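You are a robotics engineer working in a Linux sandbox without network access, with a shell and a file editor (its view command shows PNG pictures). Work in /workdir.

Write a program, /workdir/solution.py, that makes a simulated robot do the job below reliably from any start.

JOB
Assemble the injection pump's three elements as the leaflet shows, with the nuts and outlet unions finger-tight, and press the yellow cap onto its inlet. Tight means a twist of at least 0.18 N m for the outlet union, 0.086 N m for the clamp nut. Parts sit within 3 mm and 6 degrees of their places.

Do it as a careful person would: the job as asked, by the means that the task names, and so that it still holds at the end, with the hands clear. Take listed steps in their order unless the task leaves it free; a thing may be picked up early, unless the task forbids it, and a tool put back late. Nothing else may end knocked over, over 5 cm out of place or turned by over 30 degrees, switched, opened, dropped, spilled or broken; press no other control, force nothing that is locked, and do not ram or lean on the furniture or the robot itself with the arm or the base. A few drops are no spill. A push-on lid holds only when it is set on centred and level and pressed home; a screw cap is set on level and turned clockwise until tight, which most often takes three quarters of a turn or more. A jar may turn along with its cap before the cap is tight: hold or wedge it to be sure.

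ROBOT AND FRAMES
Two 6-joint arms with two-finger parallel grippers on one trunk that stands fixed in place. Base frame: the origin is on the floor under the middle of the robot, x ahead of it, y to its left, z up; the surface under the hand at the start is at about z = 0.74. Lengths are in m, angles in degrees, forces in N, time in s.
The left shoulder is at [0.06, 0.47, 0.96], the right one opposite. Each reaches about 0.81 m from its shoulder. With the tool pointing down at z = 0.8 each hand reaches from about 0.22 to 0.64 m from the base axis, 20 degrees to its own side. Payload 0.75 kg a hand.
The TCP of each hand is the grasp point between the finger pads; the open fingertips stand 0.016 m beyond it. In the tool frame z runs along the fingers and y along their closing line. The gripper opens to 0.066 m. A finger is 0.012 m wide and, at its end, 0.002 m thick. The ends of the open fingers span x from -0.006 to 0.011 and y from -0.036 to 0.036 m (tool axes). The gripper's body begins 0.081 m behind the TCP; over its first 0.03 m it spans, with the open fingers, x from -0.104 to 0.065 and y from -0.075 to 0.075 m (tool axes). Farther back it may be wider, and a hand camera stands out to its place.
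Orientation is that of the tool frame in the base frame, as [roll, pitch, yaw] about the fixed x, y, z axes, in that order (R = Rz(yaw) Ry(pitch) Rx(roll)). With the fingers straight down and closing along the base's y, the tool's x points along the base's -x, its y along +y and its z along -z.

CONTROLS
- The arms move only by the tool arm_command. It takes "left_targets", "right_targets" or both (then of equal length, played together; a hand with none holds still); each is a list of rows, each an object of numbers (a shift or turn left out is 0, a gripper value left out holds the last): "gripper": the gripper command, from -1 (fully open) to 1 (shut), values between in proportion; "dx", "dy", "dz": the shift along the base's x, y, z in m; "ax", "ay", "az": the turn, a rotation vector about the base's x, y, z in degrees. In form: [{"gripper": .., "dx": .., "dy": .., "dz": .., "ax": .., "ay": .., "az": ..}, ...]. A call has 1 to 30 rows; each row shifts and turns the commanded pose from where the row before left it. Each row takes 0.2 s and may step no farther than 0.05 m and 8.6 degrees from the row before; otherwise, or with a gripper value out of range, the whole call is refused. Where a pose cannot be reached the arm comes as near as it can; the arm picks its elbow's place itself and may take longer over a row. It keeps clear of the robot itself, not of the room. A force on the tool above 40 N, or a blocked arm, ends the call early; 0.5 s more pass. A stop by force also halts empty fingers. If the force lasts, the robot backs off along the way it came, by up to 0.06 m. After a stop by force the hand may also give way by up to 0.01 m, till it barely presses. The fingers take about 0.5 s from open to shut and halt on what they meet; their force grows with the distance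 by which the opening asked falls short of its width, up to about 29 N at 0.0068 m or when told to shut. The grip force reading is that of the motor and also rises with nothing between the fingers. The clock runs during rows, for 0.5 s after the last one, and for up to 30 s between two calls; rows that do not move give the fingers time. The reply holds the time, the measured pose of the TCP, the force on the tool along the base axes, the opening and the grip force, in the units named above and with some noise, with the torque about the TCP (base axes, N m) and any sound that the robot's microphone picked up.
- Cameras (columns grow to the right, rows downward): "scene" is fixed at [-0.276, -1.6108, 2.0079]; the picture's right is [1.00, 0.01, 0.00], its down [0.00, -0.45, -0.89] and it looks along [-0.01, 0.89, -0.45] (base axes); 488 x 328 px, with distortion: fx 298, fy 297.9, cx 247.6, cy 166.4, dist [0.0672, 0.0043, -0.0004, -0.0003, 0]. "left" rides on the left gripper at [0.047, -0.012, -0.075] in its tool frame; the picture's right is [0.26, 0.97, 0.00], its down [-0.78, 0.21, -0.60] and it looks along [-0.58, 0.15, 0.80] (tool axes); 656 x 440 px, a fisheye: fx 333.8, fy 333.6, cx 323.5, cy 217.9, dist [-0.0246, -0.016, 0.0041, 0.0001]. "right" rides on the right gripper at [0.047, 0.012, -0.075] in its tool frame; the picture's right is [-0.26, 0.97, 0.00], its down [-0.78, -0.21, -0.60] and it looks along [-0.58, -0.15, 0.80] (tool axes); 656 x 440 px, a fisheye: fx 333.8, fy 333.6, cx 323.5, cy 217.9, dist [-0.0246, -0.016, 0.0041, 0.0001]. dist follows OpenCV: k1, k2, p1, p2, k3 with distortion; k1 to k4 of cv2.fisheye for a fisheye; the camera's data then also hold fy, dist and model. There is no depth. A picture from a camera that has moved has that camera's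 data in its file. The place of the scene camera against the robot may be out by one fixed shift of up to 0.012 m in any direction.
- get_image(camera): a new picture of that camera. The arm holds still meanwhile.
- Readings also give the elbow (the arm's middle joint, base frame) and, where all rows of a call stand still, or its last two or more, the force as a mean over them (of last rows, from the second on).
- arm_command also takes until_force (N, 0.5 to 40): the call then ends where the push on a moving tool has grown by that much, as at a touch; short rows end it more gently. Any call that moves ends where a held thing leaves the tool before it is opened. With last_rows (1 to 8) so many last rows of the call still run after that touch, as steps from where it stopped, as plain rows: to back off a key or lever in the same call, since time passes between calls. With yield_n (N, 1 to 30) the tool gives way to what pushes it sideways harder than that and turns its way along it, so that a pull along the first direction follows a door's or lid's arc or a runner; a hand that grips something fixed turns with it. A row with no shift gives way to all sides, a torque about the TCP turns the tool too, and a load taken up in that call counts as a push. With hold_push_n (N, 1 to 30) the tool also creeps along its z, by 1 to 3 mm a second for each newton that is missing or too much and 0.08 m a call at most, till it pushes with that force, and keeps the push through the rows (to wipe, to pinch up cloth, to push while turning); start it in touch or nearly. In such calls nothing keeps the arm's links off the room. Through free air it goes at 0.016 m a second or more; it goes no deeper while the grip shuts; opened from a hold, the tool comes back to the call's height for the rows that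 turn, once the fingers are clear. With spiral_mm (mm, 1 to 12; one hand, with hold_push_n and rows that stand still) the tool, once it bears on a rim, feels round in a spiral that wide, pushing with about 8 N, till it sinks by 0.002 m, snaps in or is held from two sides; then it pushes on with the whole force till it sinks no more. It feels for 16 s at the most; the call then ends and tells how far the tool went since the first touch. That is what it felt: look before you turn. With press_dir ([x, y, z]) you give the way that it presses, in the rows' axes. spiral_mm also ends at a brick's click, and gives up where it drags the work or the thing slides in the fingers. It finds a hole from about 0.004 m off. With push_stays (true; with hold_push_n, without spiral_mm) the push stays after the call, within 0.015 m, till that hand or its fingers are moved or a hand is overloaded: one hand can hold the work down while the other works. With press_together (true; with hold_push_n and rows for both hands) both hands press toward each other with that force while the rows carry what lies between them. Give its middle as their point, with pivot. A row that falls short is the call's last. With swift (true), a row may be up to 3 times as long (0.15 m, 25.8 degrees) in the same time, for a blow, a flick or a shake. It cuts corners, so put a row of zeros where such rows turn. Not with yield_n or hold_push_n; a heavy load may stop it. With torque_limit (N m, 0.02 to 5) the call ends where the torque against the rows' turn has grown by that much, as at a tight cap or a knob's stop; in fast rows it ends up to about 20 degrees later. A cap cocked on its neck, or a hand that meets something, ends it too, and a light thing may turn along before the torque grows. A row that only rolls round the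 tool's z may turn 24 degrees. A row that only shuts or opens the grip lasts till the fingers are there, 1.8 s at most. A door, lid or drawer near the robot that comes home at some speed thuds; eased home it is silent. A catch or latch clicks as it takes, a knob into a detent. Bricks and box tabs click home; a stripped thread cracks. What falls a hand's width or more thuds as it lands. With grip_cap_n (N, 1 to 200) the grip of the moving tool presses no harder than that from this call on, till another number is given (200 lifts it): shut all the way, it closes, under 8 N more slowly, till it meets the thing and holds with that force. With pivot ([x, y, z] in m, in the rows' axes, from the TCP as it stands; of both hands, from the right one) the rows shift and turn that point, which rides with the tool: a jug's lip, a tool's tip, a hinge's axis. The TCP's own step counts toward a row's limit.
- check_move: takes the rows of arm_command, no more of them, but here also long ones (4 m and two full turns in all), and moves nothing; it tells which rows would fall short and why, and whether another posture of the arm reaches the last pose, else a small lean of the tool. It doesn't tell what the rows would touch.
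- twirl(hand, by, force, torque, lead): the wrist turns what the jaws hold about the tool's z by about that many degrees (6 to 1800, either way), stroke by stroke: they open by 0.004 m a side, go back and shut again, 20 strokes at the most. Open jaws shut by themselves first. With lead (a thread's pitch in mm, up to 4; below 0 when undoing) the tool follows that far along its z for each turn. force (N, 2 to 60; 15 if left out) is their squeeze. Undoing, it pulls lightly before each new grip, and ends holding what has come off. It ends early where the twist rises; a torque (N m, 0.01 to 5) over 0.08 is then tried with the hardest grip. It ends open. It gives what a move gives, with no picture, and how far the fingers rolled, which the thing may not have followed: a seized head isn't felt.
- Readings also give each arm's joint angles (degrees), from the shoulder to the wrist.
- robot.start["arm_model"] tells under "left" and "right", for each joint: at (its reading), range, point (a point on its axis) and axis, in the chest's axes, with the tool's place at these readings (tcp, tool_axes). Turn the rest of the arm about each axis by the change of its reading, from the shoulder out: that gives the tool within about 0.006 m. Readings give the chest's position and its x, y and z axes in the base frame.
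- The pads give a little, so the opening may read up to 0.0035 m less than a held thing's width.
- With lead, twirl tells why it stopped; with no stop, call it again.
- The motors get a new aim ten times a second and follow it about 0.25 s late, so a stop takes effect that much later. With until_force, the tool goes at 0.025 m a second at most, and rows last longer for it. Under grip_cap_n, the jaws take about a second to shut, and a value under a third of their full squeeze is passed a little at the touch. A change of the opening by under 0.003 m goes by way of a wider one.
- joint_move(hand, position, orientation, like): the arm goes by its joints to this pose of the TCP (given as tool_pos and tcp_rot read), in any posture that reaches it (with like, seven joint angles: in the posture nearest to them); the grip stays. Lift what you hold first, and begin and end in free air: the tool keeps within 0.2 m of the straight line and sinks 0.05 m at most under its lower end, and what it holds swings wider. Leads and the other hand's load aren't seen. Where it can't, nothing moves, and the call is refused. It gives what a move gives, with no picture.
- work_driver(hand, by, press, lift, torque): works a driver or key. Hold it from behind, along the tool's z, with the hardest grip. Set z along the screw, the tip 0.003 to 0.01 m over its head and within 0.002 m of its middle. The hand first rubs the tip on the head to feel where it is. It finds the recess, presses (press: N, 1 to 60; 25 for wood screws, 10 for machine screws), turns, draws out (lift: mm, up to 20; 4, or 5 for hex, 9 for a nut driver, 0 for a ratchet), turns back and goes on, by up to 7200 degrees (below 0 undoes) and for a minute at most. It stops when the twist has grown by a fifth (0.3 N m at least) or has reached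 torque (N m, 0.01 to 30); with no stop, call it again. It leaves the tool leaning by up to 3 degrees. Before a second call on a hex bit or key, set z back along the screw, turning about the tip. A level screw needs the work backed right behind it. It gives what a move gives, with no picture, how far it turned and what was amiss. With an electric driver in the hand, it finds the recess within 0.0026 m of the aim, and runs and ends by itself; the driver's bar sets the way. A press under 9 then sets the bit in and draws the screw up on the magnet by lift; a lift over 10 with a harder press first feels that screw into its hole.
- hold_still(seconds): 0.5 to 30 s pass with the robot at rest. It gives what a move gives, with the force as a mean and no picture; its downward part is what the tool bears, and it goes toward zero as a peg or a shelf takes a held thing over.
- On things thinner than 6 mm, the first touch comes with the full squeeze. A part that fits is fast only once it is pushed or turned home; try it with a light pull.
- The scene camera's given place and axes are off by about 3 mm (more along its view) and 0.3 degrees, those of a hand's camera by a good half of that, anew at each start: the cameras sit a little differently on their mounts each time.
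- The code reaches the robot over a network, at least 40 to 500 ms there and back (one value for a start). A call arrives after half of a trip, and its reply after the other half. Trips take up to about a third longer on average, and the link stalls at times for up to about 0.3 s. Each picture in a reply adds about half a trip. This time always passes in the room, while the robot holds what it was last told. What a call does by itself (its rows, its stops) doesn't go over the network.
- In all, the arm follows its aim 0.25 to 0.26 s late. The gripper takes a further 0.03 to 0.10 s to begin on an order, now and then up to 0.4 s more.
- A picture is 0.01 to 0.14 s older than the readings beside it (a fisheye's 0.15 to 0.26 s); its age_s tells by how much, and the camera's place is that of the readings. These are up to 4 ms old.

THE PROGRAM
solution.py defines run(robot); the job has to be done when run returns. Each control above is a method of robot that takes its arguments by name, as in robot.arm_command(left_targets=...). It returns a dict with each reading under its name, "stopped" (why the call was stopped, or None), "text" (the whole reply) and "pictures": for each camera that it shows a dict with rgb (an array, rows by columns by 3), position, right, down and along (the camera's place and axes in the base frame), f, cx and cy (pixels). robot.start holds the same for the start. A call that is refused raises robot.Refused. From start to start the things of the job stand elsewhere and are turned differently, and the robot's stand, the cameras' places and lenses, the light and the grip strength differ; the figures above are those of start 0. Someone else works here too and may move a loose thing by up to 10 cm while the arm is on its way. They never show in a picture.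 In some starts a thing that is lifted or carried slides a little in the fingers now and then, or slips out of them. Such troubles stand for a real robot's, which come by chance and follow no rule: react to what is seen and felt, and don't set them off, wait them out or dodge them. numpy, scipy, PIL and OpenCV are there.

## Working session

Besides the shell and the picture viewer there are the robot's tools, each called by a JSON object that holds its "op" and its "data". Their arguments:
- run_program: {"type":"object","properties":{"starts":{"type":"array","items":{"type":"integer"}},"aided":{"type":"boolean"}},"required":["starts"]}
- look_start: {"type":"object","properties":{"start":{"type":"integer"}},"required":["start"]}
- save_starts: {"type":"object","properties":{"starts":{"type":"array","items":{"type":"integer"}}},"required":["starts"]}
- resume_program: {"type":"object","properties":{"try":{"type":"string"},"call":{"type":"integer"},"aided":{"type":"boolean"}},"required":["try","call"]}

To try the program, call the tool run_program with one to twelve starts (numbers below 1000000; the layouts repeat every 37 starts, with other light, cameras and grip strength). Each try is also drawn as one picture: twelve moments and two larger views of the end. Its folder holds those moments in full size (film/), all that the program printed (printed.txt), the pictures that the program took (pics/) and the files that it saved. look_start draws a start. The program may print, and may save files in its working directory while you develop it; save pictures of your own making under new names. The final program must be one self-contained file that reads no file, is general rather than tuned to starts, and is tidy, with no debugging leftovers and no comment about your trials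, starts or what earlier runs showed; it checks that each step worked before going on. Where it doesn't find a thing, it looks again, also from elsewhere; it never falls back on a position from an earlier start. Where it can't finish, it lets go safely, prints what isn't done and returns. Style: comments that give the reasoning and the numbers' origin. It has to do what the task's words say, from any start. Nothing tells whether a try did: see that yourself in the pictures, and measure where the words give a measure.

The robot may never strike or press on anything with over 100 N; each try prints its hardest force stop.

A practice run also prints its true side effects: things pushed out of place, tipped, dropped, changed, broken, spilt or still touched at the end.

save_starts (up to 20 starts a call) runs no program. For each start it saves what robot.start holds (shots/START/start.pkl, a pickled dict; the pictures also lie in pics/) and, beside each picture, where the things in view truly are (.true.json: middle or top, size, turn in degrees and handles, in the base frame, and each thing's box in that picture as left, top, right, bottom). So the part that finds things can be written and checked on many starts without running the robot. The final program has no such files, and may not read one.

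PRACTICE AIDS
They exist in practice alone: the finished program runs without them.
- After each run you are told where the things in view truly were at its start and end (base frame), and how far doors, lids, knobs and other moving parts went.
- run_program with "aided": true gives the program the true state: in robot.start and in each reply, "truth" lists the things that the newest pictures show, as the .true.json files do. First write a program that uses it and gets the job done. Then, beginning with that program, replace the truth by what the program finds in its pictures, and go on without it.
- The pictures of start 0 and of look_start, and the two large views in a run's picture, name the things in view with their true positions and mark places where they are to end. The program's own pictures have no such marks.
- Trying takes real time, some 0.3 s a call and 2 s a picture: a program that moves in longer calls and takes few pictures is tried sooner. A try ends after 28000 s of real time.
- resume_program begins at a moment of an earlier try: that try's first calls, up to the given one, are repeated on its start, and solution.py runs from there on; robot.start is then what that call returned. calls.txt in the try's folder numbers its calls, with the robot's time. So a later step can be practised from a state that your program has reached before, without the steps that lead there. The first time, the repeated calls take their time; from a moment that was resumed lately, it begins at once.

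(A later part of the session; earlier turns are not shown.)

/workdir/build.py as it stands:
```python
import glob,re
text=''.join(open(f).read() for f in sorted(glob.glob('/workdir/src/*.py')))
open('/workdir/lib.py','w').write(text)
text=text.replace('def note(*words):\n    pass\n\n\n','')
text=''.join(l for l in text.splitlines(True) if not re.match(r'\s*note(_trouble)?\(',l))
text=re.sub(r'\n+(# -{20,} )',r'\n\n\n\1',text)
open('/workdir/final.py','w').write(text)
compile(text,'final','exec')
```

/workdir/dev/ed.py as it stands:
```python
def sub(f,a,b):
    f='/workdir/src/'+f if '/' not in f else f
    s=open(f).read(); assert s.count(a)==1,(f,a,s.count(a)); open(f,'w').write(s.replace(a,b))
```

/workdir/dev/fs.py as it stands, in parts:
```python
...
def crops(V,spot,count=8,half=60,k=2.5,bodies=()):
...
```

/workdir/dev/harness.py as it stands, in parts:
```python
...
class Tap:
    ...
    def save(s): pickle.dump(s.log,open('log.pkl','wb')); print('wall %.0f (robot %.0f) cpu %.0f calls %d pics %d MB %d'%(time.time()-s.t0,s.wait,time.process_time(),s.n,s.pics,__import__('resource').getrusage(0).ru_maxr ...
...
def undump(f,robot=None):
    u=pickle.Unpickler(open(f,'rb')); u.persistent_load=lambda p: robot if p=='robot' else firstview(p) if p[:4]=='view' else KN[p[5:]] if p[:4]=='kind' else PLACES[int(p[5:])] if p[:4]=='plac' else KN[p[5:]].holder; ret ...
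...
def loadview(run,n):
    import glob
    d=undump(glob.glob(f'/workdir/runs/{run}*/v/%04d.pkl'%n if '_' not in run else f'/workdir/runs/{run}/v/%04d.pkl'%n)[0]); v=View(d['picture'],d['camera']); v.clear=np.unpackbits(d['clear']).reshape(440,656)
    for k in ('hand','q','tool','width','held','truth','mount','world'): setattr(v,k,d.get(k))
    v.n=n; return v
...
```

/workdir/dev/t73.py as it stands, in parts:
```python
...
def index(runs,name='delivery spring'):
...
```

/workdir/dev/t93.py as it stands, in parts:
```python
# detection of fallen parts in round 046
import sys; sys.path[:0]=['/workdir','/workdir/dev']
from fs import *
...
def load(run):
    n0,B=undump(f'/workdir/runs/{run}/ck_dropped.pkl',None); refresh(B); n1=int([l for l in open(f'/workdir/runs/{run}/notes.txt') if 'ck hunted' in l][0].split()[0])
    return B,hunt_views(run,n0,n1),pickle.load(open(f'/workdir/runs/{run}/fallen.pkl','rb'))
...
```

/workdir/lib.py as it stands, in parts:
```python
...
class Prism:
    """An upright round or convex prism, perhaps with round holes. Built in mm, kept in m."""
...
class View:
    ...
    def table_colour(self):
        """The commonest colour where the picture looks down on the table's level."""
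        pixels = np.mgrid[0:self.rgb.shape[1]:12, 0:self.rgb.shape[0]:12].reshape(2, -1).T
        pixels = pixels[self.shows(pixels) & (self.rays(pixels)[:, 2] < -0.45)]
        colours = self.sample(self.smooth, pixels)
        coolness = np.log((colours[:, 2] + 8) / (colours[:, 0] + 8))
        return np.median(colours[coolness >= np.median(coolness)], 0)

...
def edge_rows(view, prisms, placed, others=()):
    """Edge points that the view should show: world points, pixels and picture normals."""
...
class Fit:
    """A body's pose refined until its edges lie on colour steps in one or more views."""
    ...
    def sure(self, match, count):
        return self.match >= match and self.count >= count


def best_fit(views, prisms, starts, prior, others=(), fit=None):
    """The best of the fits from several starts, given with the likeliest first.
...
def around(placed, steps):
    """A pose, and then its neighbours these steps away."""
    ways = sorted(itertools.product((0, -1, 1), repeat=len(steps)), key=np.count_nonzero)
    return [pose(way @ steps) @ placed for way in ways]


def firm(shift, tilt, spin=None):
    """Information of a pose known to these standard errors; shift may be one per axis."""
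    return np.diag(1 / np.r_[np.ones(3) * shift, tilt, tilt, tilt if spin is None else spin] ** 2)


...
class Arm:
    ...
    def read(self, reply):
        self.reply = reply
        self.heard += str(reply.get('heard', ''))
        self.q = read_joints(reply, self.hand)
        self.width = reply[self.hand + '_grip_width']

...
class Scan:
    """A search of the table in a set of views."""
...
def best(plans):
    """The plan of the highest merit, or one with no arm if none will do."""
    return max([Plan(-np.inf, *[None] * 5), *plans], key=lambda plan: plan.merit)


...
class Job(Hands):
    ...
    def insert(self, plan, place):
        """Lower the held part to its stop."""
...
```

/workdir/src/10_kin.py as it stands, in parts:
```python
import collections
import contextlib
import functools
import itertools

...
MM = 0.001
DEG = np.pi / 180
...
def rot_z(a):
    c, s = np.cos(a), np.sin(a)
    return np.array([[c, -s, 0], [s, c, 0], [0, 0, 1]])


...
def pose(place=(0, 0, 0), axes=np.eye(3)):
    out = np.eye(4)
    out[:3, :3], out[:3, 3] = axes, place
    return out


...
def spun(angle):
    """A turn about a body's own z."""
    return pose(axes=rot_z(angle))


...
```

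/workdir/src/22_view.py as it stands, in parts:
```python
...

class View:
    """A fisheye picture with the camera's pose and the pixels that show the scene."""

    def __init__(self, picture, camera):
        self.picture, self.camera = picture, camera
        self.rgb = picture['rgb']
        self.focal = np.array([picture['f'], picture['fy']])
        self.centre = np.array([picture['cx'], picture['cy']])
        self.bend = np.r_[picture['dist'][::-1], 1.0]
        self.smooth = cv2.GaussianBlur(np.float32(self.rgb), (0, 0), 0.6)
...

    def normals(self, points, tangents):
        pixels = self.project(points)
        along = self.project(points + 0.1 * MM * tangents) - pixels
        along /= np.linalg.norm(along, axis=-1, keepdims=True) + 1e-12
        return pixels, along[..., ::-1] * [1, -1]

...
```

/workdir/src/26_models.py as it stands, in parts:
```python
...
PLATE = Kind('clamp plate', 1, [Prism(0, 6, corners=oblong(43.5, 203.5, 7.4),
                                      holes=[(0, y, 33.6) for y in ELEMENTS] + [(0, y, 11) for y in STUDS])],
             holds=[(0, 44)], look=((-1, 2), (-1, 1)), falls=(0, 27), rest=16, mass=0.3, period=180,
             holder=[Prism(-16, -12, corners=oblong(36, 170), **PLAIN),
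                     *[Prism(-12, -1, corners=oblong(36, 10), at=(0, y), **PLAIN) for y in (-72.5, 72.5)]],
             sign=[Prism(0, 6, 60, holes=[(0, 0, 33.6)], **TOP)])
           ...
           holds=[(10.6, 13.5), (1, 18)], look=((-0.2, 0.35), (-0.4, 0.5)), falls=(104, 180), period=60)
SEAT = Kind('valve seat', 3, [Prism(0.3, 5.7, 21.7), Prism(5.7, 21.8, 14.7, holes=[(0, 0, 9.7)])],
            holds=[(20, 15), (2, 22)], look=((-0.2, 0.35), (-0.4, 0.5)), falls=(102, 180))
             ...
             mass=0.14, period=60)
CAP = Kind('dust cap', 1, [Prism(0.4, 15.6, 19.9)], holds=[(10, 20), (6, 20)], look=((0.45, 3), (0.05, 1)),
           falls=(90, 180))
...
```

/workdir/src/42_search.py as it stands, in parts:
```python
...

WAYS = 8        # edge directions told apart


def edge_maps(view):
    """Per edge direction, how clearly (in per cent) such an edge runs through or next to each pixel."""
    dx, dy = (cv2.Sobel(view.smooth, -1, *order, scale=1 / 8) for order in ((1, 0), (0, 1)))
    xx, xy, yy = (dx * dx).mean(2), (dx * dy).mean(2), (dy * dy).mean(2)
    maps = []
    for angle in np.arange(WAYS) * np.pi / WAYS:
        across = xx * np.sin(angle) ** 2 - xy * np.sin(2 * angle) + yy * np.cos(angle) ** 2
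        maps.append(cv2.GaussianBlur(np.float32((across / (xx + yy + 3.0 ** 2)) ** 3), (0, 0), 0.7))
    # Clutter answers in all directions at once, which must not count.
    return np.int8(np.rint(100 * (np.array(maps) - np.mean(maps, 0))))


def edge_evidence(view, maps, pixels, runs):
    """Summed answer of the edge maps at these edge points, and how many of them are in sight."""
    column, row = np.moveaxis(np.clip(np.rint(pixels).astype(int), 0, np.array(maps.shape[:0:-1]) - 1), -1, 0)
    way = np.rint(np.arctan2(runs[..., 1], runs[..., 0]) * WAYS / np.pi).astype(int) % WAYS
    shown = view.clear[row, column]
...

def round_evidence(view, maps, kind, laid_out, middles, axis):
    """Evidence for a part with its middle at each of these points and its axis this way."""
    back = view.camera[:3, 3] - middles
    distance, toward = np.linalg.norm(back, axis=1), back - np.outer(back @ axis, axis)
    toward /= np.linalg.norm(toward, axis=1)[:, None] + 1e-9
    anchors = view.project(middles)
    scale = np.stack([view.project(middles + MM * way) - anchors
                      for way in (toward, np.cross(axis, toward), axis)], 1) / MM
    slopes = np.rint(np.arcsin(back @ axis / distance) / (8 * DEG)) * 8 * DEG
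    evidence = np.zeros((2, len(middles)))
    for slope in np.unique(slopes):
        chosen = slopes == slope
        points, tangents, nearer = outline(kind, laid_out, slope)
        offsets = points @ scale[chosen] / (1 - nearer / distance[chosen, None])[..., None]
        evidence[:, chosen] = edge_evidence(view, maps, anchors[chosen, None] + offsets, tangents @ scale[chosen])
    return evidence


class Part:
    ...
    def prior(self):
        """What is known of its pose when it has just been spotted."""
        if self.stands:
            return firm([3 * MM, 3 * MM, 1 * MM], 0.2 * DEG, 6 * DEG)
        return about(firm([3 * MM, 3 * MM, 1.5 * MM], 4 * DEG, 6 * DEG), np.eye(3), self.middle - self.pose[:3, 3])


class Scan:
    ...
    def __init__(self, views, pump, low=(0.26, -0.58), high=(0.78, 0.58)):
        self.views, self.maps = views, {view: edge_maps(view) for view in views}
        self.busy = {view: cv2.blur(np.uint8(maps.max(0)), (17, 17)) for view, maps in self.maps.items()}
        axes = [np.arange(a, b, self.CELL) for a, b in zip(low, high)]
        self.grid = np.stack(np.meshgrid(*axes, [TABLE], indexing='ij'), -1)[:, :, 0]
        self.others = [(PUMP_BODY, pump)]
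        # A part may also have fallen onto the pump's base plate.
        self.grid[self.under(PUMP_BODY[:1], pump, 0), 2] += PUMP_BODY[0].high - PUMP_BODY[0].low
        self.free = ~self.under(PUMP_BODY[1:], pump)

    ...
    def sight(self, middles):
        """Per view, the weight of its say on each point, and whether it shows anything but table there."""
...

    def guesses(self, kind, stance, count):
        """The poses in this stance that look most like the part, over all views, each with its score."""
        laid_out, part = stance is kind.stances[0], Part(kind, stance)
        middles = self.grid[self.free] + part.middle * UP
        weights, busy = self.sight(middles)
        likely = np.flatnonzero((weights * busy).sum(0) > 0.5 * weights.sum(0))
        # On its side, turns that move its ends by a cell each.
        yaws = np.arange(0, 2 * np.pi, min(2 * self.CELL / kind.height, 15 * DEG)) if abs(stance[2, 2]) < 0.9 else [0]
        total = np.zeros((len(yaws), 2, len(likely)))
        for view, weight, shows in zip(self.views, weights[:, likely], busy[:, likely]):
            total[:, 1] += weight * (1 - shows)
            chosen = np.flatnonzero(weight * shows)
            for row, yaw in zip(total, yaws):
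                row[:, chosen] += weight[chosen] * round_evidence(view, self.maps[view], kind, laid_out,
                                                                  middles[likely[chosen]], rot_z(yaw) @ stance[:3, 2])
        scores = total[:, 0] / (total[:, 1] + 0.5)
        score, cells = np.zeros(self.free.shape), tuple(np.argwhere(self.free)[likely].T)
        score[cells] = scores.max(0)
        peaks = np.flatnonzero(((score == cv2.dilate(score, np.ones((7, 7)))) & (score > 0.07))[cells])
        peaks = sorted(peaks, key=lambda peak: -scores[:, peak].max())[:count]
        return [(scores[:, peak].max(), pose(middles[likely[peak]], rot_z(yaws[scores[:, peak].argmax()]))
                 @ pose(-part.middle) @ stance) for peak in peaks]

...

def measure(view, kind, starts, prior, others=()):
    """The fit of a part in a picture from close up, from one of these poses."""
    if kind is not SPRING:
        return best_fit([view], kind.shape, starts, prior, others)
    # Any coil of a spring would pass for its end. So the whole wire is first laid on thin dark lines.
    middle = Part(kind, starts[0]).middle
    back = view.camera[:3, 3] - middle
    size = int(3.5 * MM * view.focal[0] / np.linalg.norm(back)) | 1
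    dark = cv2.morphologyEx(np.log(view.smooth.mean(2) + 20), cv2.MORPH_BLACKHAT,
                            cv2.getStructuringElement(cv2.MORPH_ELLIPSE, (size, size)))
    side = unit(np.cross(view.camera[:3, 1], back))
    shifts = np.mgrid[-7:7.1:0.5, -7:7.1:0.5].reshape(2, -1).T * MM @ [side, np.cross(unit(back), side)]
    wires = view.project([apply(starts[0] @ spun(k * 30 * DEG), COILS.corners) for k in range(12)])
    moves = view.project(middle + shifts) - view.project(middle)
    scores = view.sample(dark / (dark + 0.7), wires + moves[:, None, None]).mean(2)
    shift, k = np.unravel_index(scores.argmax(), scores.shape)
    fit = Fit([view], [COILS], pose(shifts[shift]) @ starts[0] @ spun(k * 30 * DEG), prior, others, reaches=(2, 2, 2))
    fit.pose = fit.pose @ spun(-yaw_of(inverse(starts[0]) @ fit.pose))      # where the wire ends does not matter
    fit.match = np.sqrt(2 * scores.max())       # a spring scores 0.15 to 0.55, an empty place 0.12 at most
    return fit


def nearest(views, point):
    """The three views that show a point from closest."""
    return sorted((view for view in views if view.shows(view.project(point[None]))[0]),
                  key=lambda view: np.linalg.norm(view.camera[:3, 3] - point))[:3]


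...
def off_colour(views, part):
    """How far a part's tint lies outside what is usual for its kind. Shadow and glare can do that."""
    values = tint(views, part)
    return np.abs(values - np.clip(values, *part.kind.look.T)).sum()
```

View /workdir/pics/m1.png

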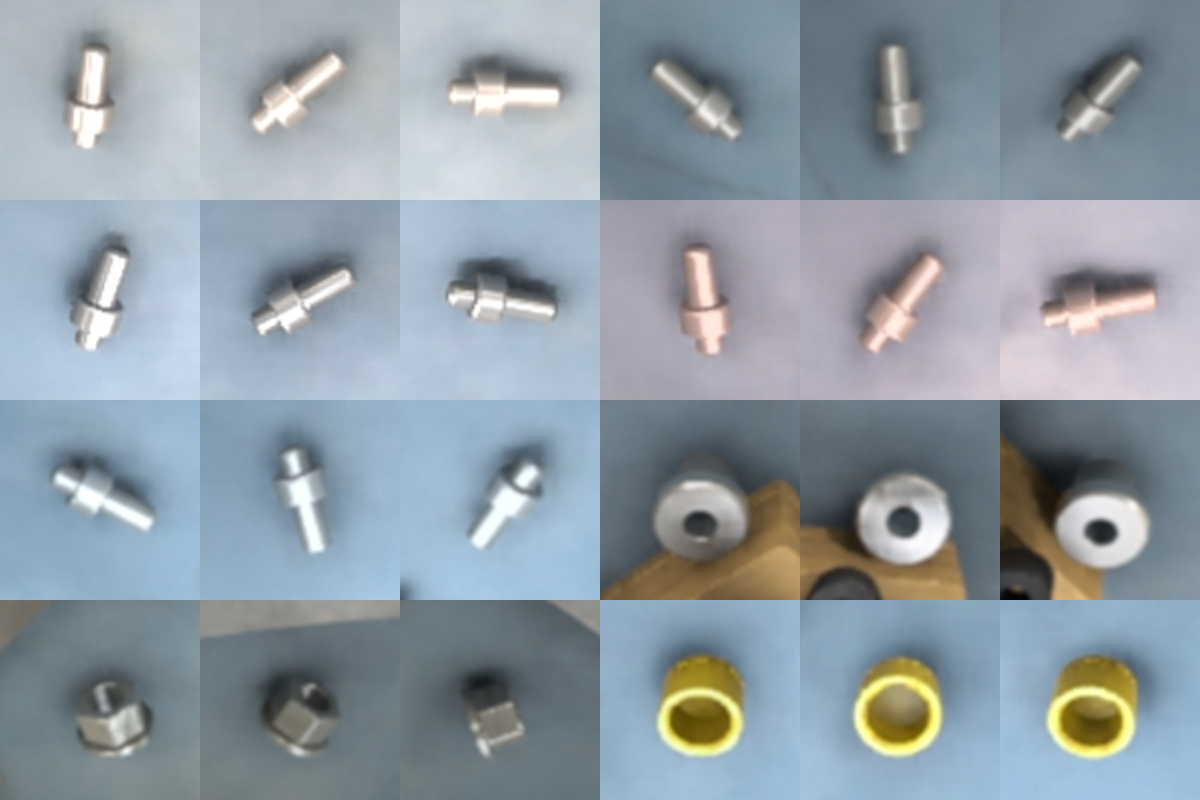

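```bash
cd /workdir && cp -r src old/src_047 && head -30 src/10_kin.py && cat > /tmp/e1.py <<'EOF'
import sys; sys.path.insert(0,'/workdir/dev')
from ed import sub
f='42_search.py'
sub(f,'''def edge_maps(view):
    """Per edge direction, how clearly (in per cent) such an edge runs through or next to each pixel."""
    dx, dy = (cv2.Sobel(view.smooth, -1, *order, scale=1 / 8) for order in ((1, 0), (0, 1)))
    xx, xy, yy = (dx * dx).mean(2), (dx * dy).mean(2), (dy * dy).mean(2)
    maps = []
    for angle in np.arange(WAYS) * np.pi / WAYS:
        across = xx * np.sin(angle) ** 2 - xy * np.sin(2 * angle) + yy * np.cos(angle) ** 2
        maps.append(cv2.GaussianBlur(np.float32((across / (xx + yy + 3.0 ** 2)) ** 3), (0, 0), 0.7))
    # Clutter answers in all directions at once, which must not count.
    return np.int8(np.rint(100 * (np.array(maps) - np.mean(maps, 0))))


def edge_evidence(view, maps, pixels, runs):
    """Summed answer of the edge maps at these edge points, and how many of them are in sight."""
    column, row = np.moveaxis(np.clip(np.rint(pixels).astype(int), 0, np.array(maps.shape[:0:-1]) - 1), -1, 0)
''','''def edge_evidence(view, pixels, runs):
    """Summed answer of the edge maps at these edge points, and how many of them are in sight."""
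    maps = view.edge_maps
    column, row = np.moveaxis(np.clip(np.rint(pixels).astype(int), 0, np.array(maps.shape[:0:-1]) - 1), -1, 0)
''')
sub(f,'''WAYS = 8        # edge directions told apart


''','')
sub('22_view.py','''class View:
''','''WAYS = 8        # edge directions told apart


class View:
''')
sub('22_view.py','''    def normals(self, points, tangents):''','''    @functools.cached_property
    def edge_maps(self):
        """Per edge direction, how clearly (in per cent) such an edge runs through or next to each pixel."""
        dx, dy = (cv2.Sobel(self.smooth, -1, *order, scale=1 / 8) for order in ((1, 0), (0, 1)))
        xx, xy, yy = (dx * dx).mean(2), (dx * dy).mean(2), (dy * dy).mean(2)
        maps = []
        for angle in np.arange(WAYS) * np.pi / WAYS:
            across = xx * np.sin(angle) ** 2 - xy * np.sin(2 * angle) + yy * np.cos(angle) ** 2
            maps.append(cv2.GaussianBlur(np.float32((across / (xx + yy + 3.0 ** 2)) ** 3), (0, 0), 0.7))
        # Clutter answers in all directions at once, which must not count.
        return np.int8(np.rint(100 * (np.array(maps) - np.mean(maps, 0))))

    def shifted(self, shift):
        view = copy.copy(self)
        view.camera = pose(shift) @ self.camera
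        return view

    def normals(self, points, tangents):''')
sub('10_kin.py','import contextlib\n','import contextlib\nimport copy\n')
sub(f,'def round_evidence(view, maps, kind,','def round_evidence(view, kind,')
sub(f,'edge_evidence(view, maps, anchors','edge_evidence(view, anchors')
sub(f,'''        self.views, self.maps = views, {view: edge_maps(view) for view in views}
        self.busy = {view: cv2.blur(np.uint8(maps.max(0)), (17, 17)) for view, maps in self.maps.items()}
''','''        self.views = views
        self.busy = {view: cv2.blur(np.uint8(view.edge_maps.max(0)), (17, 17)) for view in views}
''')
sub(f,'''        # On its side, turns that move its ends by a cell each.
        yaws = np.arange(0, 2 * np.pi, min(2 * self.CELL / kind.height, 15 * DEG)) if abs(stance[2, 2]) < 0.9 else [0]
''','''        yaws = self.yaws(part)
''')
sub(f,'''                row[:, chosen] += weight[chosen] * round_evidence(view, self.maps[view], kind, laid_out,
                                                                  middles[likely[chosen]], rot_z(yaw) @ stance[:3, 2])
''','''                row[:, chosen] += weight[chosen] * round_evidence(view, kind, laid_out, middles[likely[chosen]],
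                                                                  rot_z(yaw) @ stance[:3, 2])
''')
s=open('/workdir/src/'+f).read()
a=s.index("        peaks = np.flatnonzero(((score =="); b=s.index("def measure(")
s=s[:a]+'''        peaks = np.flatnonzero(((score == cv2.dilate(score, np.ones((7, 7)))) & (score > 0.05))[cells])
        return middles[likely[sorted(peaks, key=lambda peak: -scores[:, peak].max())[:count]]]

    def refine(self, kind, stance, middle):
        """The pose near a guess that looks most like the part, its score, and the nearest views.

        These disagree by up to a few millimetres, which is much for a small part, so each is shifted to suit."""
        part, views = Part(kind, stance), nearest(self.views, middle)
        yaws, steps = self.yaws(part), np.mgrid[-4:5, -4:5, 0:1].reshape(3, -1).T * MM
        total = np.array([[round_evidence(view, kind, stance is kind.stances[0], middle + steps,
                                          rot_z(yaw) @ stance[:3, 2]) for view in views] for yaw in yaws])
        scores = total[:, :, 0].max(-1).sum(1) / (total[:, :, 1].max(-1).sum(1) + 0.5)
        shifts = steps[total[scores.argmax(), :, 0].argmax(-1)]
        mean = np.average(shifts, 0, np.maximum(total[scores.argmax(), :, 0].max(-1), 0.01))
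        return (pose(middle + mean, rot_z(yaws[scores.argmax()])) @ pose(-part.middle) @ stance, scores.max(),
                [view.shifted(mean - shift) for view, shift in zip(views, shifts)])

    def candidates(self, kind, stances, count):
        """What may be parts of a kind in these stances, each with how convincing it is."""
        for stance in stances:
            laid_out = stance is kind.stances[0]
            shape = kind.shape + kind.holder * laid_out
            for middle in self.guesses(kind, stance, count + 5 * len(stances)):
                placed, score, views = self.refine(kind, stance, middle)
                part = Part(kind, placed)
                off = off_colour(views, part)
                if off < 0.25:
                    fit = Fit(views, shape, best_turn(views[:2], kind, shape, placed), part.prior(), self.others,
                              reaches=(4, 3, 2))
                    if kind is PLATE:
                        # The hole that was spotted may be any of the three, and one end may lie on something.
                        fit = best_fit(views, shape, around(fit.pose, 50 * MM * fit.pose[None, :3, 1]),
                                       part.prior() if laid_out else firm(3 * MM, 4 * DEG), self.others)
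                    note_candidate(fit, score, off)
                    if fit.sure(0.38, 15):
                        yield fit.match + score - off, Part(kind, fit.pose), laid_out


def best_turn(views, kind, shape, placed):
    """The pose turned about the part's own axis so that it suits the edges in the views best."""
    def evidence(turned):
        total = np.zeros(2)
        for view in views:
            _, pixels, normals = edge_rows(view, shape, turned)
            if len(pixels):
                total += edge_evidence(view, pixels, normals[:, ::-1] * [1, -1]) * len(pixels)
        return total[0] / (total[1] + 20)

    turns = np.arange(0, max(kind.period, DEG), max(2.5 * MM / kind.radius, 2 * DEG))
    return max((placed @ spun(angle) for angle in turns), key=evidence)


'''+s[b:]
s=s.replace("                    note_candidate(fit, score, off)\n","")
s=s.replace('''    def guesses(self, kind, stance, count):
        """The poses in this stance that look most like the part, over all views, each with its score."""
''','''    def yaws(self, part):
        """Turns to try about the vertical. If the part is on its side, each moves its ends by a cell."""
        step = min(2 * self.CELL / part.kind.height, 15 * DEG)
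        return np.arange(0, 2 * np.pi, step) if abs(part.pose[2, 2]) < 0.9 else [0]

    def guesses(self, kind, stance, count):
        """The spots that look most like the middle of a part in this stance, over all views."""
''')
open('/workdir/src/'+f,'w').write(s)
sub('26_models.py',"[Prism(0.3, 5.7, 21.7), Prism(5.7, 21.8, 14.7, holes=[(0, 0, 9.7)])],","[Prism(0.3, 5.7, 21.7), Prism(5.7, 21.8, 14.7, holes=[(0, 0, 9.7)])],")
sub('26_models.py',"look=((0.45, 3), (0.05, 1))","look=((0.45, 3), (-0.35, 1))")
EOF
python3 /tmp/e1.py && python3 build.py && cd dev && (time OMP_NUM_THREADS=1 python3 t93.py 0 cn > /tmp/o0 2>&1 & OMP_NUM_THREADS=1 python3 t93.py 1 cn > /tmp/o1 2>&1; wait; sort /tmp/o0 /tmp/o1 | cut -c1-110)
```

```text
import collections
import contextlib
import functools
import itertools

import cv2
import numpy as np
from scipy.spatial.transform import Rotation

MM = 0.001
DEG = np.pi / 180
UP = np.array([0.0, 0.0, 1.0])
HANDS = ('left', 'right')


class Trouble(Exception):
    """A step did not work out."""


def note(*words):
    pass


# ---------------------------------------------------------------- poses and kinematics

def unit(vectors):
    return vectors / (np.linalg.norm(vectors, axis=-1, keepdims=True) + 1e-12)


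def rot_x(a):
 valve 57 5 t 79 -------/0.40 -------/0.46  close: 0.55(0.55) d2.6 t76
 valve 57 7 t 79 #0 0.65/0.40 -------/0.46  close: 0.53(0.53) d2.6 t79
 valve 58 4 t 79 #0 0.55/0.39 #0 0.73/0.47  close: 0.56(0.56) d1.4 t81
 valve 58 6 t 79 #0 0.74/0.39 #0 0.71/0.47  close: 0.58(0.58) d1.7 t82
 valve 59 4 t 79 #0 0.76/0.46 -------/0.48  close: 0.74(0.74) d1.3 t82
 valve 59 6 t 89 #0 0.66/0.46 #0 0.64/0.48  close: 0.73(0.73) d2.5 t83
 valve 60 3 t 79 -------/0.47 -------/0.49  close: 
 valve 60 4 t 79 #0 0.57/0.47 #0 0.50/0.49  close: 0.54(0.54) d1.8 t81
 valve 61 4 t 79 #0 0.72/0.51 #0 0.72/0.52  close: 0.67(0.67) d2.5 t79
 valve 61 6 t 79 -------/0.51 -------/0.52  close: 0.58(0.58) d1.6 t77
 valve 62 4 t 80 -------/0.35 #0 0.66/0.38  close: 0.96(0.96) d31.4 t0 | 0.71(0.71) d32.6 t0 | 0.71(0.72) d1.6
 valve 62 5 t 79 #0 0.62/0.35 #0 0.51/0.38  close: 0.61(0.61) d1.7 t80
 valve 63 4 t 79 #0 0.75/0.48 #0 0.74/0.46  close: 0.67(0.67) d3.6 t83
 valve 63 5 t 79 #0 0.54/0.48 -------/0.46  close: 0.53(0.53) d1.3 t78
 valve 65 4 t 79 #2 0.56/0.51 #0 0.69/0.43  close: 0.55(0.55) d1.9 t80
 valve 65 5 t 89 -------/0.51 -------/0.43  close: 
e seat 57 4 t102 #0 0.74/0.56 #0 0.80/0.52  close: 0.81(0.81) d0.9 t103
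e seat 58 3 t180 #0 0.92/0.49 #0 0.92/0.43  close: 0.52(0.62) d1.7 t178
e seat 58 5 t  0 #0 0.99/0.49 #0 1.01/0.43  close: 0.99(0.99) d1.0 t0 | 0.41(0.51) d4.1 t178
e seat 59 7 t101 -------/0.59 #0 0.75/0.50  close: 0.79(0.79) d2.3 t100
e seat 60 5 t102 #1 0.53/0.60 -------/0.59  close: 
e seat 60 6 t180 #0 0.84/0.60 #0 0.87/0.59  close: 0.77(0.87) d2.6 t176
e seat 61 5 t  0 -------/0.57 #0 1.02/0.49  close: 
e seat 62 3 t  0 #0 0.96/0.56 #0 0.94/0.56  close: 1.09(1.09) d0.8 t0 | 0.50(0.50) d10.1 t101 | 0.29(0.57) d5.
e seat 62 6 t  0 #0 1.02/0.56 #0 1.03/0.56  close: 1.15(1.15) d0.7 t0 | 0.45(0.55) d4.7 t179
e seat 63 6 t  0 #0 1.06/0.42 #0 1.01/0.31  close: 0.98(0.98) d3.0 t0 | 0.45(0.55) d4.0 t178
e seat 65 6 t102 #4 0.45/0.53 #0 0.52/0.34  close: 0.80(0.80) d0.8 t102
mp nut 57 0 t  0 #0 0.77/0.56 #0 0.91/0.41  close: 0.79(0.79) d5.8 t0 | 0.64(0.74) d2.2 t177
mp nut 57 1 t180 #0 0.98/0.56 #0 1.09/0.41  close: 0.82(0.92) d4.2 t176
mp nut 58 0 t  0 #0 0.75/0.57 #0 0.82/0.61  close: 0.91(0.91) d1.7 t0 | 0.56(0.66) d2.9 t176
mp nut 59 0 t  0 #0 0.96/0.63 #0 1.05/0.49  close: 0.95(0.99) d1.2 t0 | 0.64(0.80) d2.4 t179
mp nut 59 3 t180 #0 1.05/0.63 #0 1.13/0.49  close: 0.89(0.99) d1.4 t178
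mp nut 60 1 t  0 #2 0.58/0.60 #0 0.76/0.35  close: 0.84(0.84) d4.0 t0 | 0.58(0.68) d2.6 t177
mp nut 61 0 t  0 #0 0.77/0.60 #0 0.69/0.47  close: 0.77(0.77) d1.3 t0 | 0.48(0.58) d2.9 t176
mp nut 61 1 t 95 #3 0.54/0.60 -------/0.47  close: 
mp nut 62 0 t180 #0 0.77/0.62 #0 1.08/0.47  close: 0.91(1.01) d0.8 t177
mp nut 63 0 t  0 #0 0.75/0.61 #0 0.95/0.41  close: 0.79(0.79) d1.7 t0 | 0.59(0.69) d3.0 t177
mp nut 63 1 t  0 #0 0.66/0.61 #0 0.79/0.41  close: 0.87(0.87) d3.1 t0 | 0.62(0.72) d3.2 t176
mp nut 65 0 t  0 #0 0.92/0.57 #0 1.01/0.54  close: 0.95(0.95) d2.6 t0 | 0.62(0.72) d2.7 t178
mp nut 65 1 t106 #1 0.56/0.57 #1 0.52/0.54  close: 0.80(0.80) d2.7 t107
spring 57 2 t  0 #0 1.06/0.35 #0 1.08/0.26  close: 1.13(1.13) d3.8 t0 | 1.02(1.02) d5.1 t0 | 0.66(0.66) d8.1 t
spring 57 3 t180 #0 1.06/0.35 #0 1.14/0.26  close: 1.03(1.03) d5.0 t0 | 1.01(1.01) d3.9 t0
spring 58 1 t 90 #0 1.06/0.44 #0 0.91/0.25  close: 0.94(0.94) d0.7 t90 | 0.63(0.63) d2.9 t0 | 0.53(0.53) d7.9 
spring 58 2 t180 #0 1.14/0.44 #0 1.17/0.25  close: 1.04(1.04) d1.7 t0 | 1.03(1.03) d5.2 t0 | 0.52(0.52) d34.2 
spring 59 1 t  0 #0 1.12/0.59 #0 1.12/0.54  close: 1.10(1.10) d3.1 t0 | 1.02(1.02) d4.9 t0 | 0.99(0.99) d33.9 
spring 59 2 t 90 #0 1.06/0.59 #0 1.08/0.54  close: 1.01(1.01) d1.4 t90 | 0.92(0.92) d33.5 t0 | 0.92(0.92) d33.
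spring 60 0 t 90 #0 1.01/0.28 #0 1.00/0.39  close: 0.90(0.90) d5.0 t91 | 0.58(0.58) d3.3 t0
spring 60 2 t 90 #0 0.95/0.28 #0 0.98/0.39  close: 0.89(0.89) d3.0 t90 | 0.50(0.50) d2.0 t0
spring 61 2 t  0 #0 0.89/0.60 #0 0.91/0.53  close: 0.81(0.81) d2.8 t0 | 0.79(0.79) d4.2 t0
spring 61 3 t 90 #0 0.96/0.60 #0 0.97/0.53  close: 0.85(0.85) d1.3 t90
spring 62 1 t 90 #0 0.99/0.49 #0 1.02/0.26  close: 0.83(0.83) d1.2 t93 | 0.54(0.54) d2.5 t0
spring 62 2 t180 #0 0.93/0.49 #0 1.04/0.26  close: 1.02(1.02) d1.5 t0 | 0.92(0.92) d5.6 t0
spring 63 2 t  0 #0 0.97/0.41 #0 1.00/0.30  close: 1.01(1.01) d4.2 t0 | 0.94(0.94) d3.6 t0 | 0.55(0.55) d5.9 t
spring 63 3 t 90 #0 1.03/0.41 #0 1.06/0.30  close: 1.01(1.01) d2.3 t91 | 0.54(0.54) d0.5 t0 | 0.52(0.52) d6.1 
spring 65 2 t  0 #0 1.06/0.55 #0 1.07/0.36  close: 0.89(1.06) d1.9 t0 | 0.77(0.91) d9.3 t0 | 0.49(0.64) d12.4 
spring 65 3 t  0 #0 1.18/0.55 #0 1.19/0.36  close: 1.11(1.11) d2.0 t0 | 0.87(0.99) d8.8 t0 | 0.47(0.61) d11.0 
st cap 57 6 t 90 #0 0.96/0.52 #0 1.05/0.47  close: 0.98(0.98) d2.9 t91 | 0.63(0.63) d4.7 t0 | 0.56(0.66) d5.0 
st cap 59 5 t  0 #0 1.21/0.52 #0 1.17/0.50  close: 1.16(1.16) d2.0 t0 | 1.07(1.17) d1.9 t180
st cap 61 7 t  0 #0 1.32/0.54 #0 1.31/0.54  close: 1.14(1.24) d2.7 t179 | 1.09(1.09) d2.3 t0 | 0.60(0.60) d1.4
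st cap 63 7 t  0 #0 1.25/0.45 #0 1.19/0.43  close: 1.05(1.05) d3.5 t0 | 1.00(1.10) d4.1 t179
st cap 65 7 t180 #0 1.24/0.60 #0 1.24/0.48  close: 1.21(1.21) d2.5 t0 | 1.08(1.18) d2.4 t180
real	3m39.083s
user	3m35.764s
sys	0m0.616s
```

```bash
cd /workdir && cat > dev/t94.py <<'EOF'
# why no candidate
from t93 import *
cases=[(57,7),(60,3),(65,5),(60,5),(61,1)]
ims=[]
for s,i in cases:
    run='046_start%d'%s; n0,B=undump(f'/workdir/runs/{run}/ck_dropped.pkl',None); F=pickle.load(open(f'/workdir/runs/{run}/fallen.pkl','rb'))
    name,p,t,ns=F[i]; K=KN[name]; vs=[loadview(run,n) for n in ns]
    print(s,i,name,(p*1000).round(),t['tilt'],t['yaw'],len(vs))
    if not vs: continue
    S=Scan(vs,B.pump,p[:2]-0.025,p[:2]+0.025)
    placed,score,views=S.refine(K,K.stances[1],np.r_[p[:2],TABLE+Part(K,K.stances[1]).middle[2]])
    fit=Fit(views,K.shape,placed,Part(K,placed).prior(),reaches=(4,3,2))
    print('  ',score,fit.match,fit.count,[((a.camera-b.camera)[:3,3]*1000).round() for a,b in zip(views,nearest(vs,p))])
    ims+=crops(views,Part(K,placed).middle,3,35,4.5,[(K.shape,fit.pose)])
save(ims,3)
EOF
cd dev && OMP_NUM_THREADS=1 python3 t94.py; cat ../src/20_shape.py
```

```text
57 7 delivery valve [428. 381. 747.] 79 -131.0 3
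   0.12765690204543118 0.3908640564466775 259 [array([ 0., -2.,  0.]), array([0., 1., 0.]), array([ 0., -1.,  0.])]
60 3 delivery valve [423. 239. 747.] 79 40.0 3
   0.10127659574468086 0.302312197348909 261 [array([0., 2., 0.]), array([1., 1., 0.]), array([-2., -4.,  0.])]
65 5 delivery valve [386. 242. 747.] 89 -95.0 3
   0.11822222222222223 0.33034037685963913 256 [array([0., 1., 0.]), array([-2.,  2.,  0.]), array([ 1., -2.,  0.])]
60 5 valve seat [420. 330. 750.] 102 -117.0 3
   0.1291112705028961 0.37962333227577094 345 [array([-0.,  1.,  0.]), array([-0., -0.,  0.]), array([ 1., -0.,  0.])]
61 1 clamp nut [ 721. -334.  749.] 95 -124.0 3
   0.10047337310165846 0.31596366783843116 270 [array([0., 3., 0.]), array([0., 0., 0.]), array([ 0., -2.,  0.])]

# ---------------------------------------------------------------- shapes and their visible edges

def along_line(a, b, spacing):
    count = int(np.linalg.norm(b - a) / spacing + 0.7)
    return (a + np.outer(np.arange(count) + 0.5, b - a) / max(count, 1),
            np.tile((b - a) / np.linalg.norm(b - a), (count, 1)))


def along_ring(centre, radius, z, spacing):
    a = np.linspace(0, 2 * np.pi, max(8, int(2 * np.pi * radius / spacing)), endpoint=False)
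    c, s = np.cos(a), np.sin(a)
    return np.c_[centre[0] + radius * c, centre[1] + radius * s, z + 0 * a], np.c_[-s, c, 0 * a]


class Prism:
    """An upright round or convex prism, perhaps with round holes. Built in mm, kept in m."""

    def __init__(self, low, high, diameter=None, corners=None, at=(0, 0), holes=(), rims=(True, True), sides=True):
        self.low, self.high, self.at = low * MM, high * MM, np.array(at, float) * MM
        self.radius = None if diameter is None else diameter * MM / 2
        self.corners = None if corners is None else np.array(corners, float) * MM + self.at
        self.holes = [(np.array([x, y]) * MM + self.at, d * MM / 2) for x, y, d in holes]
        self.rims, self.sides = rims, sides     # which of its edges show clearly in pictures
        self.extent = self.radius or np.linalg.norm(self.corners - self.at, axis=1).max()
        if corners is not None:
            self.runs = np.roll(self.corners, -1, 0) - self.corners
            self.normals = self.runs[:, ::-1] * [1, -1] / np.linalg.norm(self.runs, axis=1)[:, None]
            self.levels = (self.normals * self.corners).sum(1)

    def moved(self, placed, plain=False):
        """A copy for another frame, in which this one's stands upright. A plain copy is only in the way."""
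        def flat(points):
            return np.asarray(points) @ placed[:2, :2].T / MM

        return Prism((self.low + placed[2, 3]) / MM, (self.high + placed[2, 3]) / MM,
                     self.radius and 2 * self.radius / MM, None if self.radius else flat(self.corners - self.at),
                     flat(self.at) + placed[:2, 3] / MM,
                     [(*flat(centre - self.at), 2 * radius / MM) for centre, radius in self.holes],
                     (False, False) if plain else self.rims, self.sides and not plain)

    def rim(self, z, spacing):
        if self.radius:
            return [along_ring(self.at, self.radius, z, spacing)]
        return [along_line(np.r_[c, z], np.r_[c + run, z], spacing) for c, run in zip(self.corners, self.runs)]

    def edges(self, eye, spacing):
        """Points and tangents along its rims, creases and outline as seen from eye."""
        out = []
        for z in itertools.compress((self.low, self.high), self.rims):
            out += self.rim(z, spacing) + [along_ring(centre, radius, z, spacing) for centre, radius in self.holes]
        uprights = []
        if self.sides and self.radius:
            d = eye[:2] - self.at
            if np.linalg.norm(d) > self.radius:
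                swing = np.arccos(self.radius / np.linalg.norm(d))
                uprights = [self.at + self.radius * np.array([np.cos(a), np.sin(a)])
                            for a in np.arctan2(d[1], d[0]) + np.array([swing, -swing])]
        elif self.sides:
            facing = self.normals @ eye[:2] > self.levels
            sharp = (self.normals * np.roll(self.normals, 1, 0)).sum(1) < np.cos(40 * DEG)
            uprights = self.corners[(facing != np.roll(facing, 1)) | (facing & sharp)]
        return out + [along_line(np.r_[foot, self.low], np.r_[foot, self.high], spacing) for foot in uprights]

    def hides(self, points, eye, skin=0.15 * MM):
        """Whether it lies between each point and the eye; the skin keeps its own edges in sight."""
        ray = eye - points + 1e-12

        def within(centre, radius):
            d = points[:, :2] - centre
            a, b = (ray[:, :2] ** 2).sum(1), (d * ray[:, :2]).sum(1)
            root = np.sqrt(np.maximum(b * b - a * ((d * d).sum(1) - radius ** 2), 0))
            return (-b - root) / a, (-b + root) / a

        ends = (np.array([[self.low + skin], [self.high - skin]]) - points[:, 2]) / ray[:, 2]
        enter, leave = np.maximum(ends.min(0), 0), np.minimum(ends.max(0), 1)
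        if self.radius:
            first, last = within(self.at, self.radius - skin)
        else:
            rate = ray[:, :2] @ self.normals.T + 1e-15
            cross = (self.levels - skin - points[:, :2] @ self.normals.T) / rate
            first, last = np.where(rate < 0, cross, -9).max(1), np.where(rate > 0, cross, 9).min(1)
        enter, leave = np.maximum(enter, first), np.minimum(leave, last)
        hidden = enter < leave
        for centre, radius in self.holes:
            first, last = within(centre, radius + skin)
            hidden &= (enter < first) | (leave > last)
        return hidden

    def distance(self, points):
        """About how far each point lies outside it (holes left aside)."""
        if self.radius:
            aside = np.linalg.norm(points[..., :2] - self.at, axis=-1) - self.radius
        else:
            aside = (points[..., :2] @ self.normals.T - self.levels).max(-1)
        beyond = np.maximum(self.low - points[..., 2], points[..., 2] - self.high)
        return np.hypot(np.maximum(aside, 0), np.maximum(beyond, 0)) + np.minimum(np.maximum(aside, beyond), 0)


class Mark:
    """A line drawn on a shape, through corners given in mm. It hides nothing."""

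    def __init__(self, corners):
        self.corners = np.array(corners, float) * MM

    def edges(self, eye, spacing):
        return [along_line(a, b, spacing) for a, b in zip(self.corners, self.corners[1:])]

    def hides(self, points, eye):
        return np.zeros(len(points), bool)

    def distance(self, points):
        return np.full(points.shape[:-1], np.inf)


class Wire(Mark):
    """A wire, 1.2 mm thick, through points given in mm."""

    def edges(self, eye, spacing):
        runs = unit(np.gradient(self.corners, axis=0))
        across = unit(np.cross(runs, eye - self.corners))
        return [(self.corners + side * 0.6 * MM * across, runs) for side in (-1, 1)]


def oblong(length, width, radius=0):
    """Corners, anticlockwise, of a rectangle with rounded corners."""
    steps = np.linspace(0, np.pi / 2, 5 if radius else 1)
    return [(sx * (length / 2 - radius) + radius * np.cos(a + k * np.pi / 2),
             sy * (width / 2 - radius) + radius * np.sin(a + k * np.pi / 2))
            for k, (sx, sy) in enumerate([(1, 1), (-1, 1), (-1, -1), (1, -1)]) for a in steps]


def hexagon(across_flats):
    return [across_flats / np.sqrt(3) * np.array([np.cos(a), np.sin(a)]) for a in np.arange(6) * np.pi / 3]


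def hidden_by(prisms, placed, points, eye):
    back = inverse(placed)
    points, eye = apply(back, points), apply(back, eye)
    hidden = np.zeros(len(points), bool)
    for prism in prisms:
        hidden |= prism.hides(points, eye)
    return hidden


def visible_edges(prisms, eye, spacing):
    """Edge points and tangents, in the shape's own frame, that the shape itself leaves in sight."""
    pieces = [piece for prism in prisms for piece in prism.edges(eye, spacing)]
    points, tangents = (np.vstack(column) for column in zip(*pieces))
    seen = ~hidden_by(prisms, np.eye(4), points, eye)
    return points[seen], tangents[seen]


def lozenge(middle, end, reach):
    """Outline round a middle circle and two smaller ones at x = +-reach (diameters)."""
    flank = np.arccos((middle - end) / 2 / reach)
    half = [(reach + end / 2 * np.cos(a), end / 2 * np.sin(a)) for a in np.linspace(-flank, flank, 9)]
    half += [(middle / 2 * np.cos(a), middle / 2 * np.sin(a)) for a in np.linspace(flank, np.pi - flank, 5)]
    return np.vstack([half, -np.array(half)])
```

View /workdir/pics/m1.png

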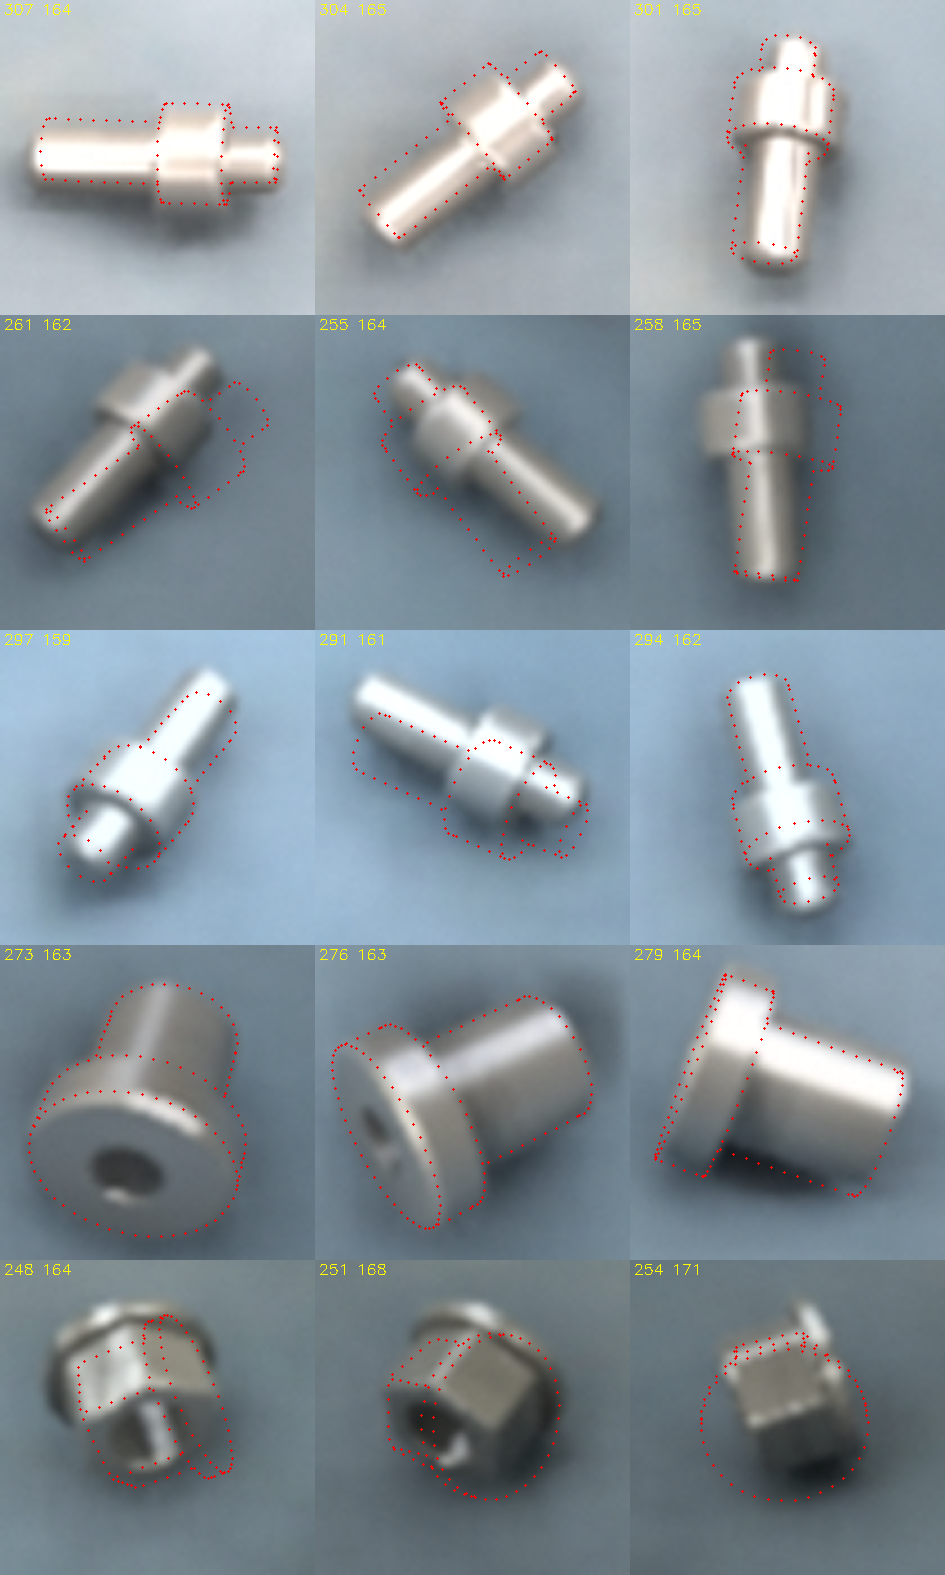

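```bash
cd /workdir && cat > dev/t95.py <<'EOF'
from t93 import *
cases=[(57,7),(60,3),(65,5),(60,5),(61,1),(63,5),(61,6)]
ims=[]
for s,i in cases:
    run='046_start%d'%s; B,V,F=load(run)
    name,p,t,ns=F[i]; K=KN[name]; vs=[loadview(run,n) for n in ns]
    vs=vs+nearest(V,p)
    for v in vs:
        w=np.log((v.smooth[...,0]+8)/(v.smooth[...,2]+8)); c=v.table_colour(); w-=np.log((c[0]+8)/(c[2]+8))
        v.rgb=np.uint8(np.clip(80+500*w,0,255))[...,None].repeat(3,2)
    ims+=crops(vs,p,6,35,2.6)
save(ims,6)
EOF
cd dev && OMP_NUM_THREADS=1 python3 t95.py
```

```text
(no output)
```

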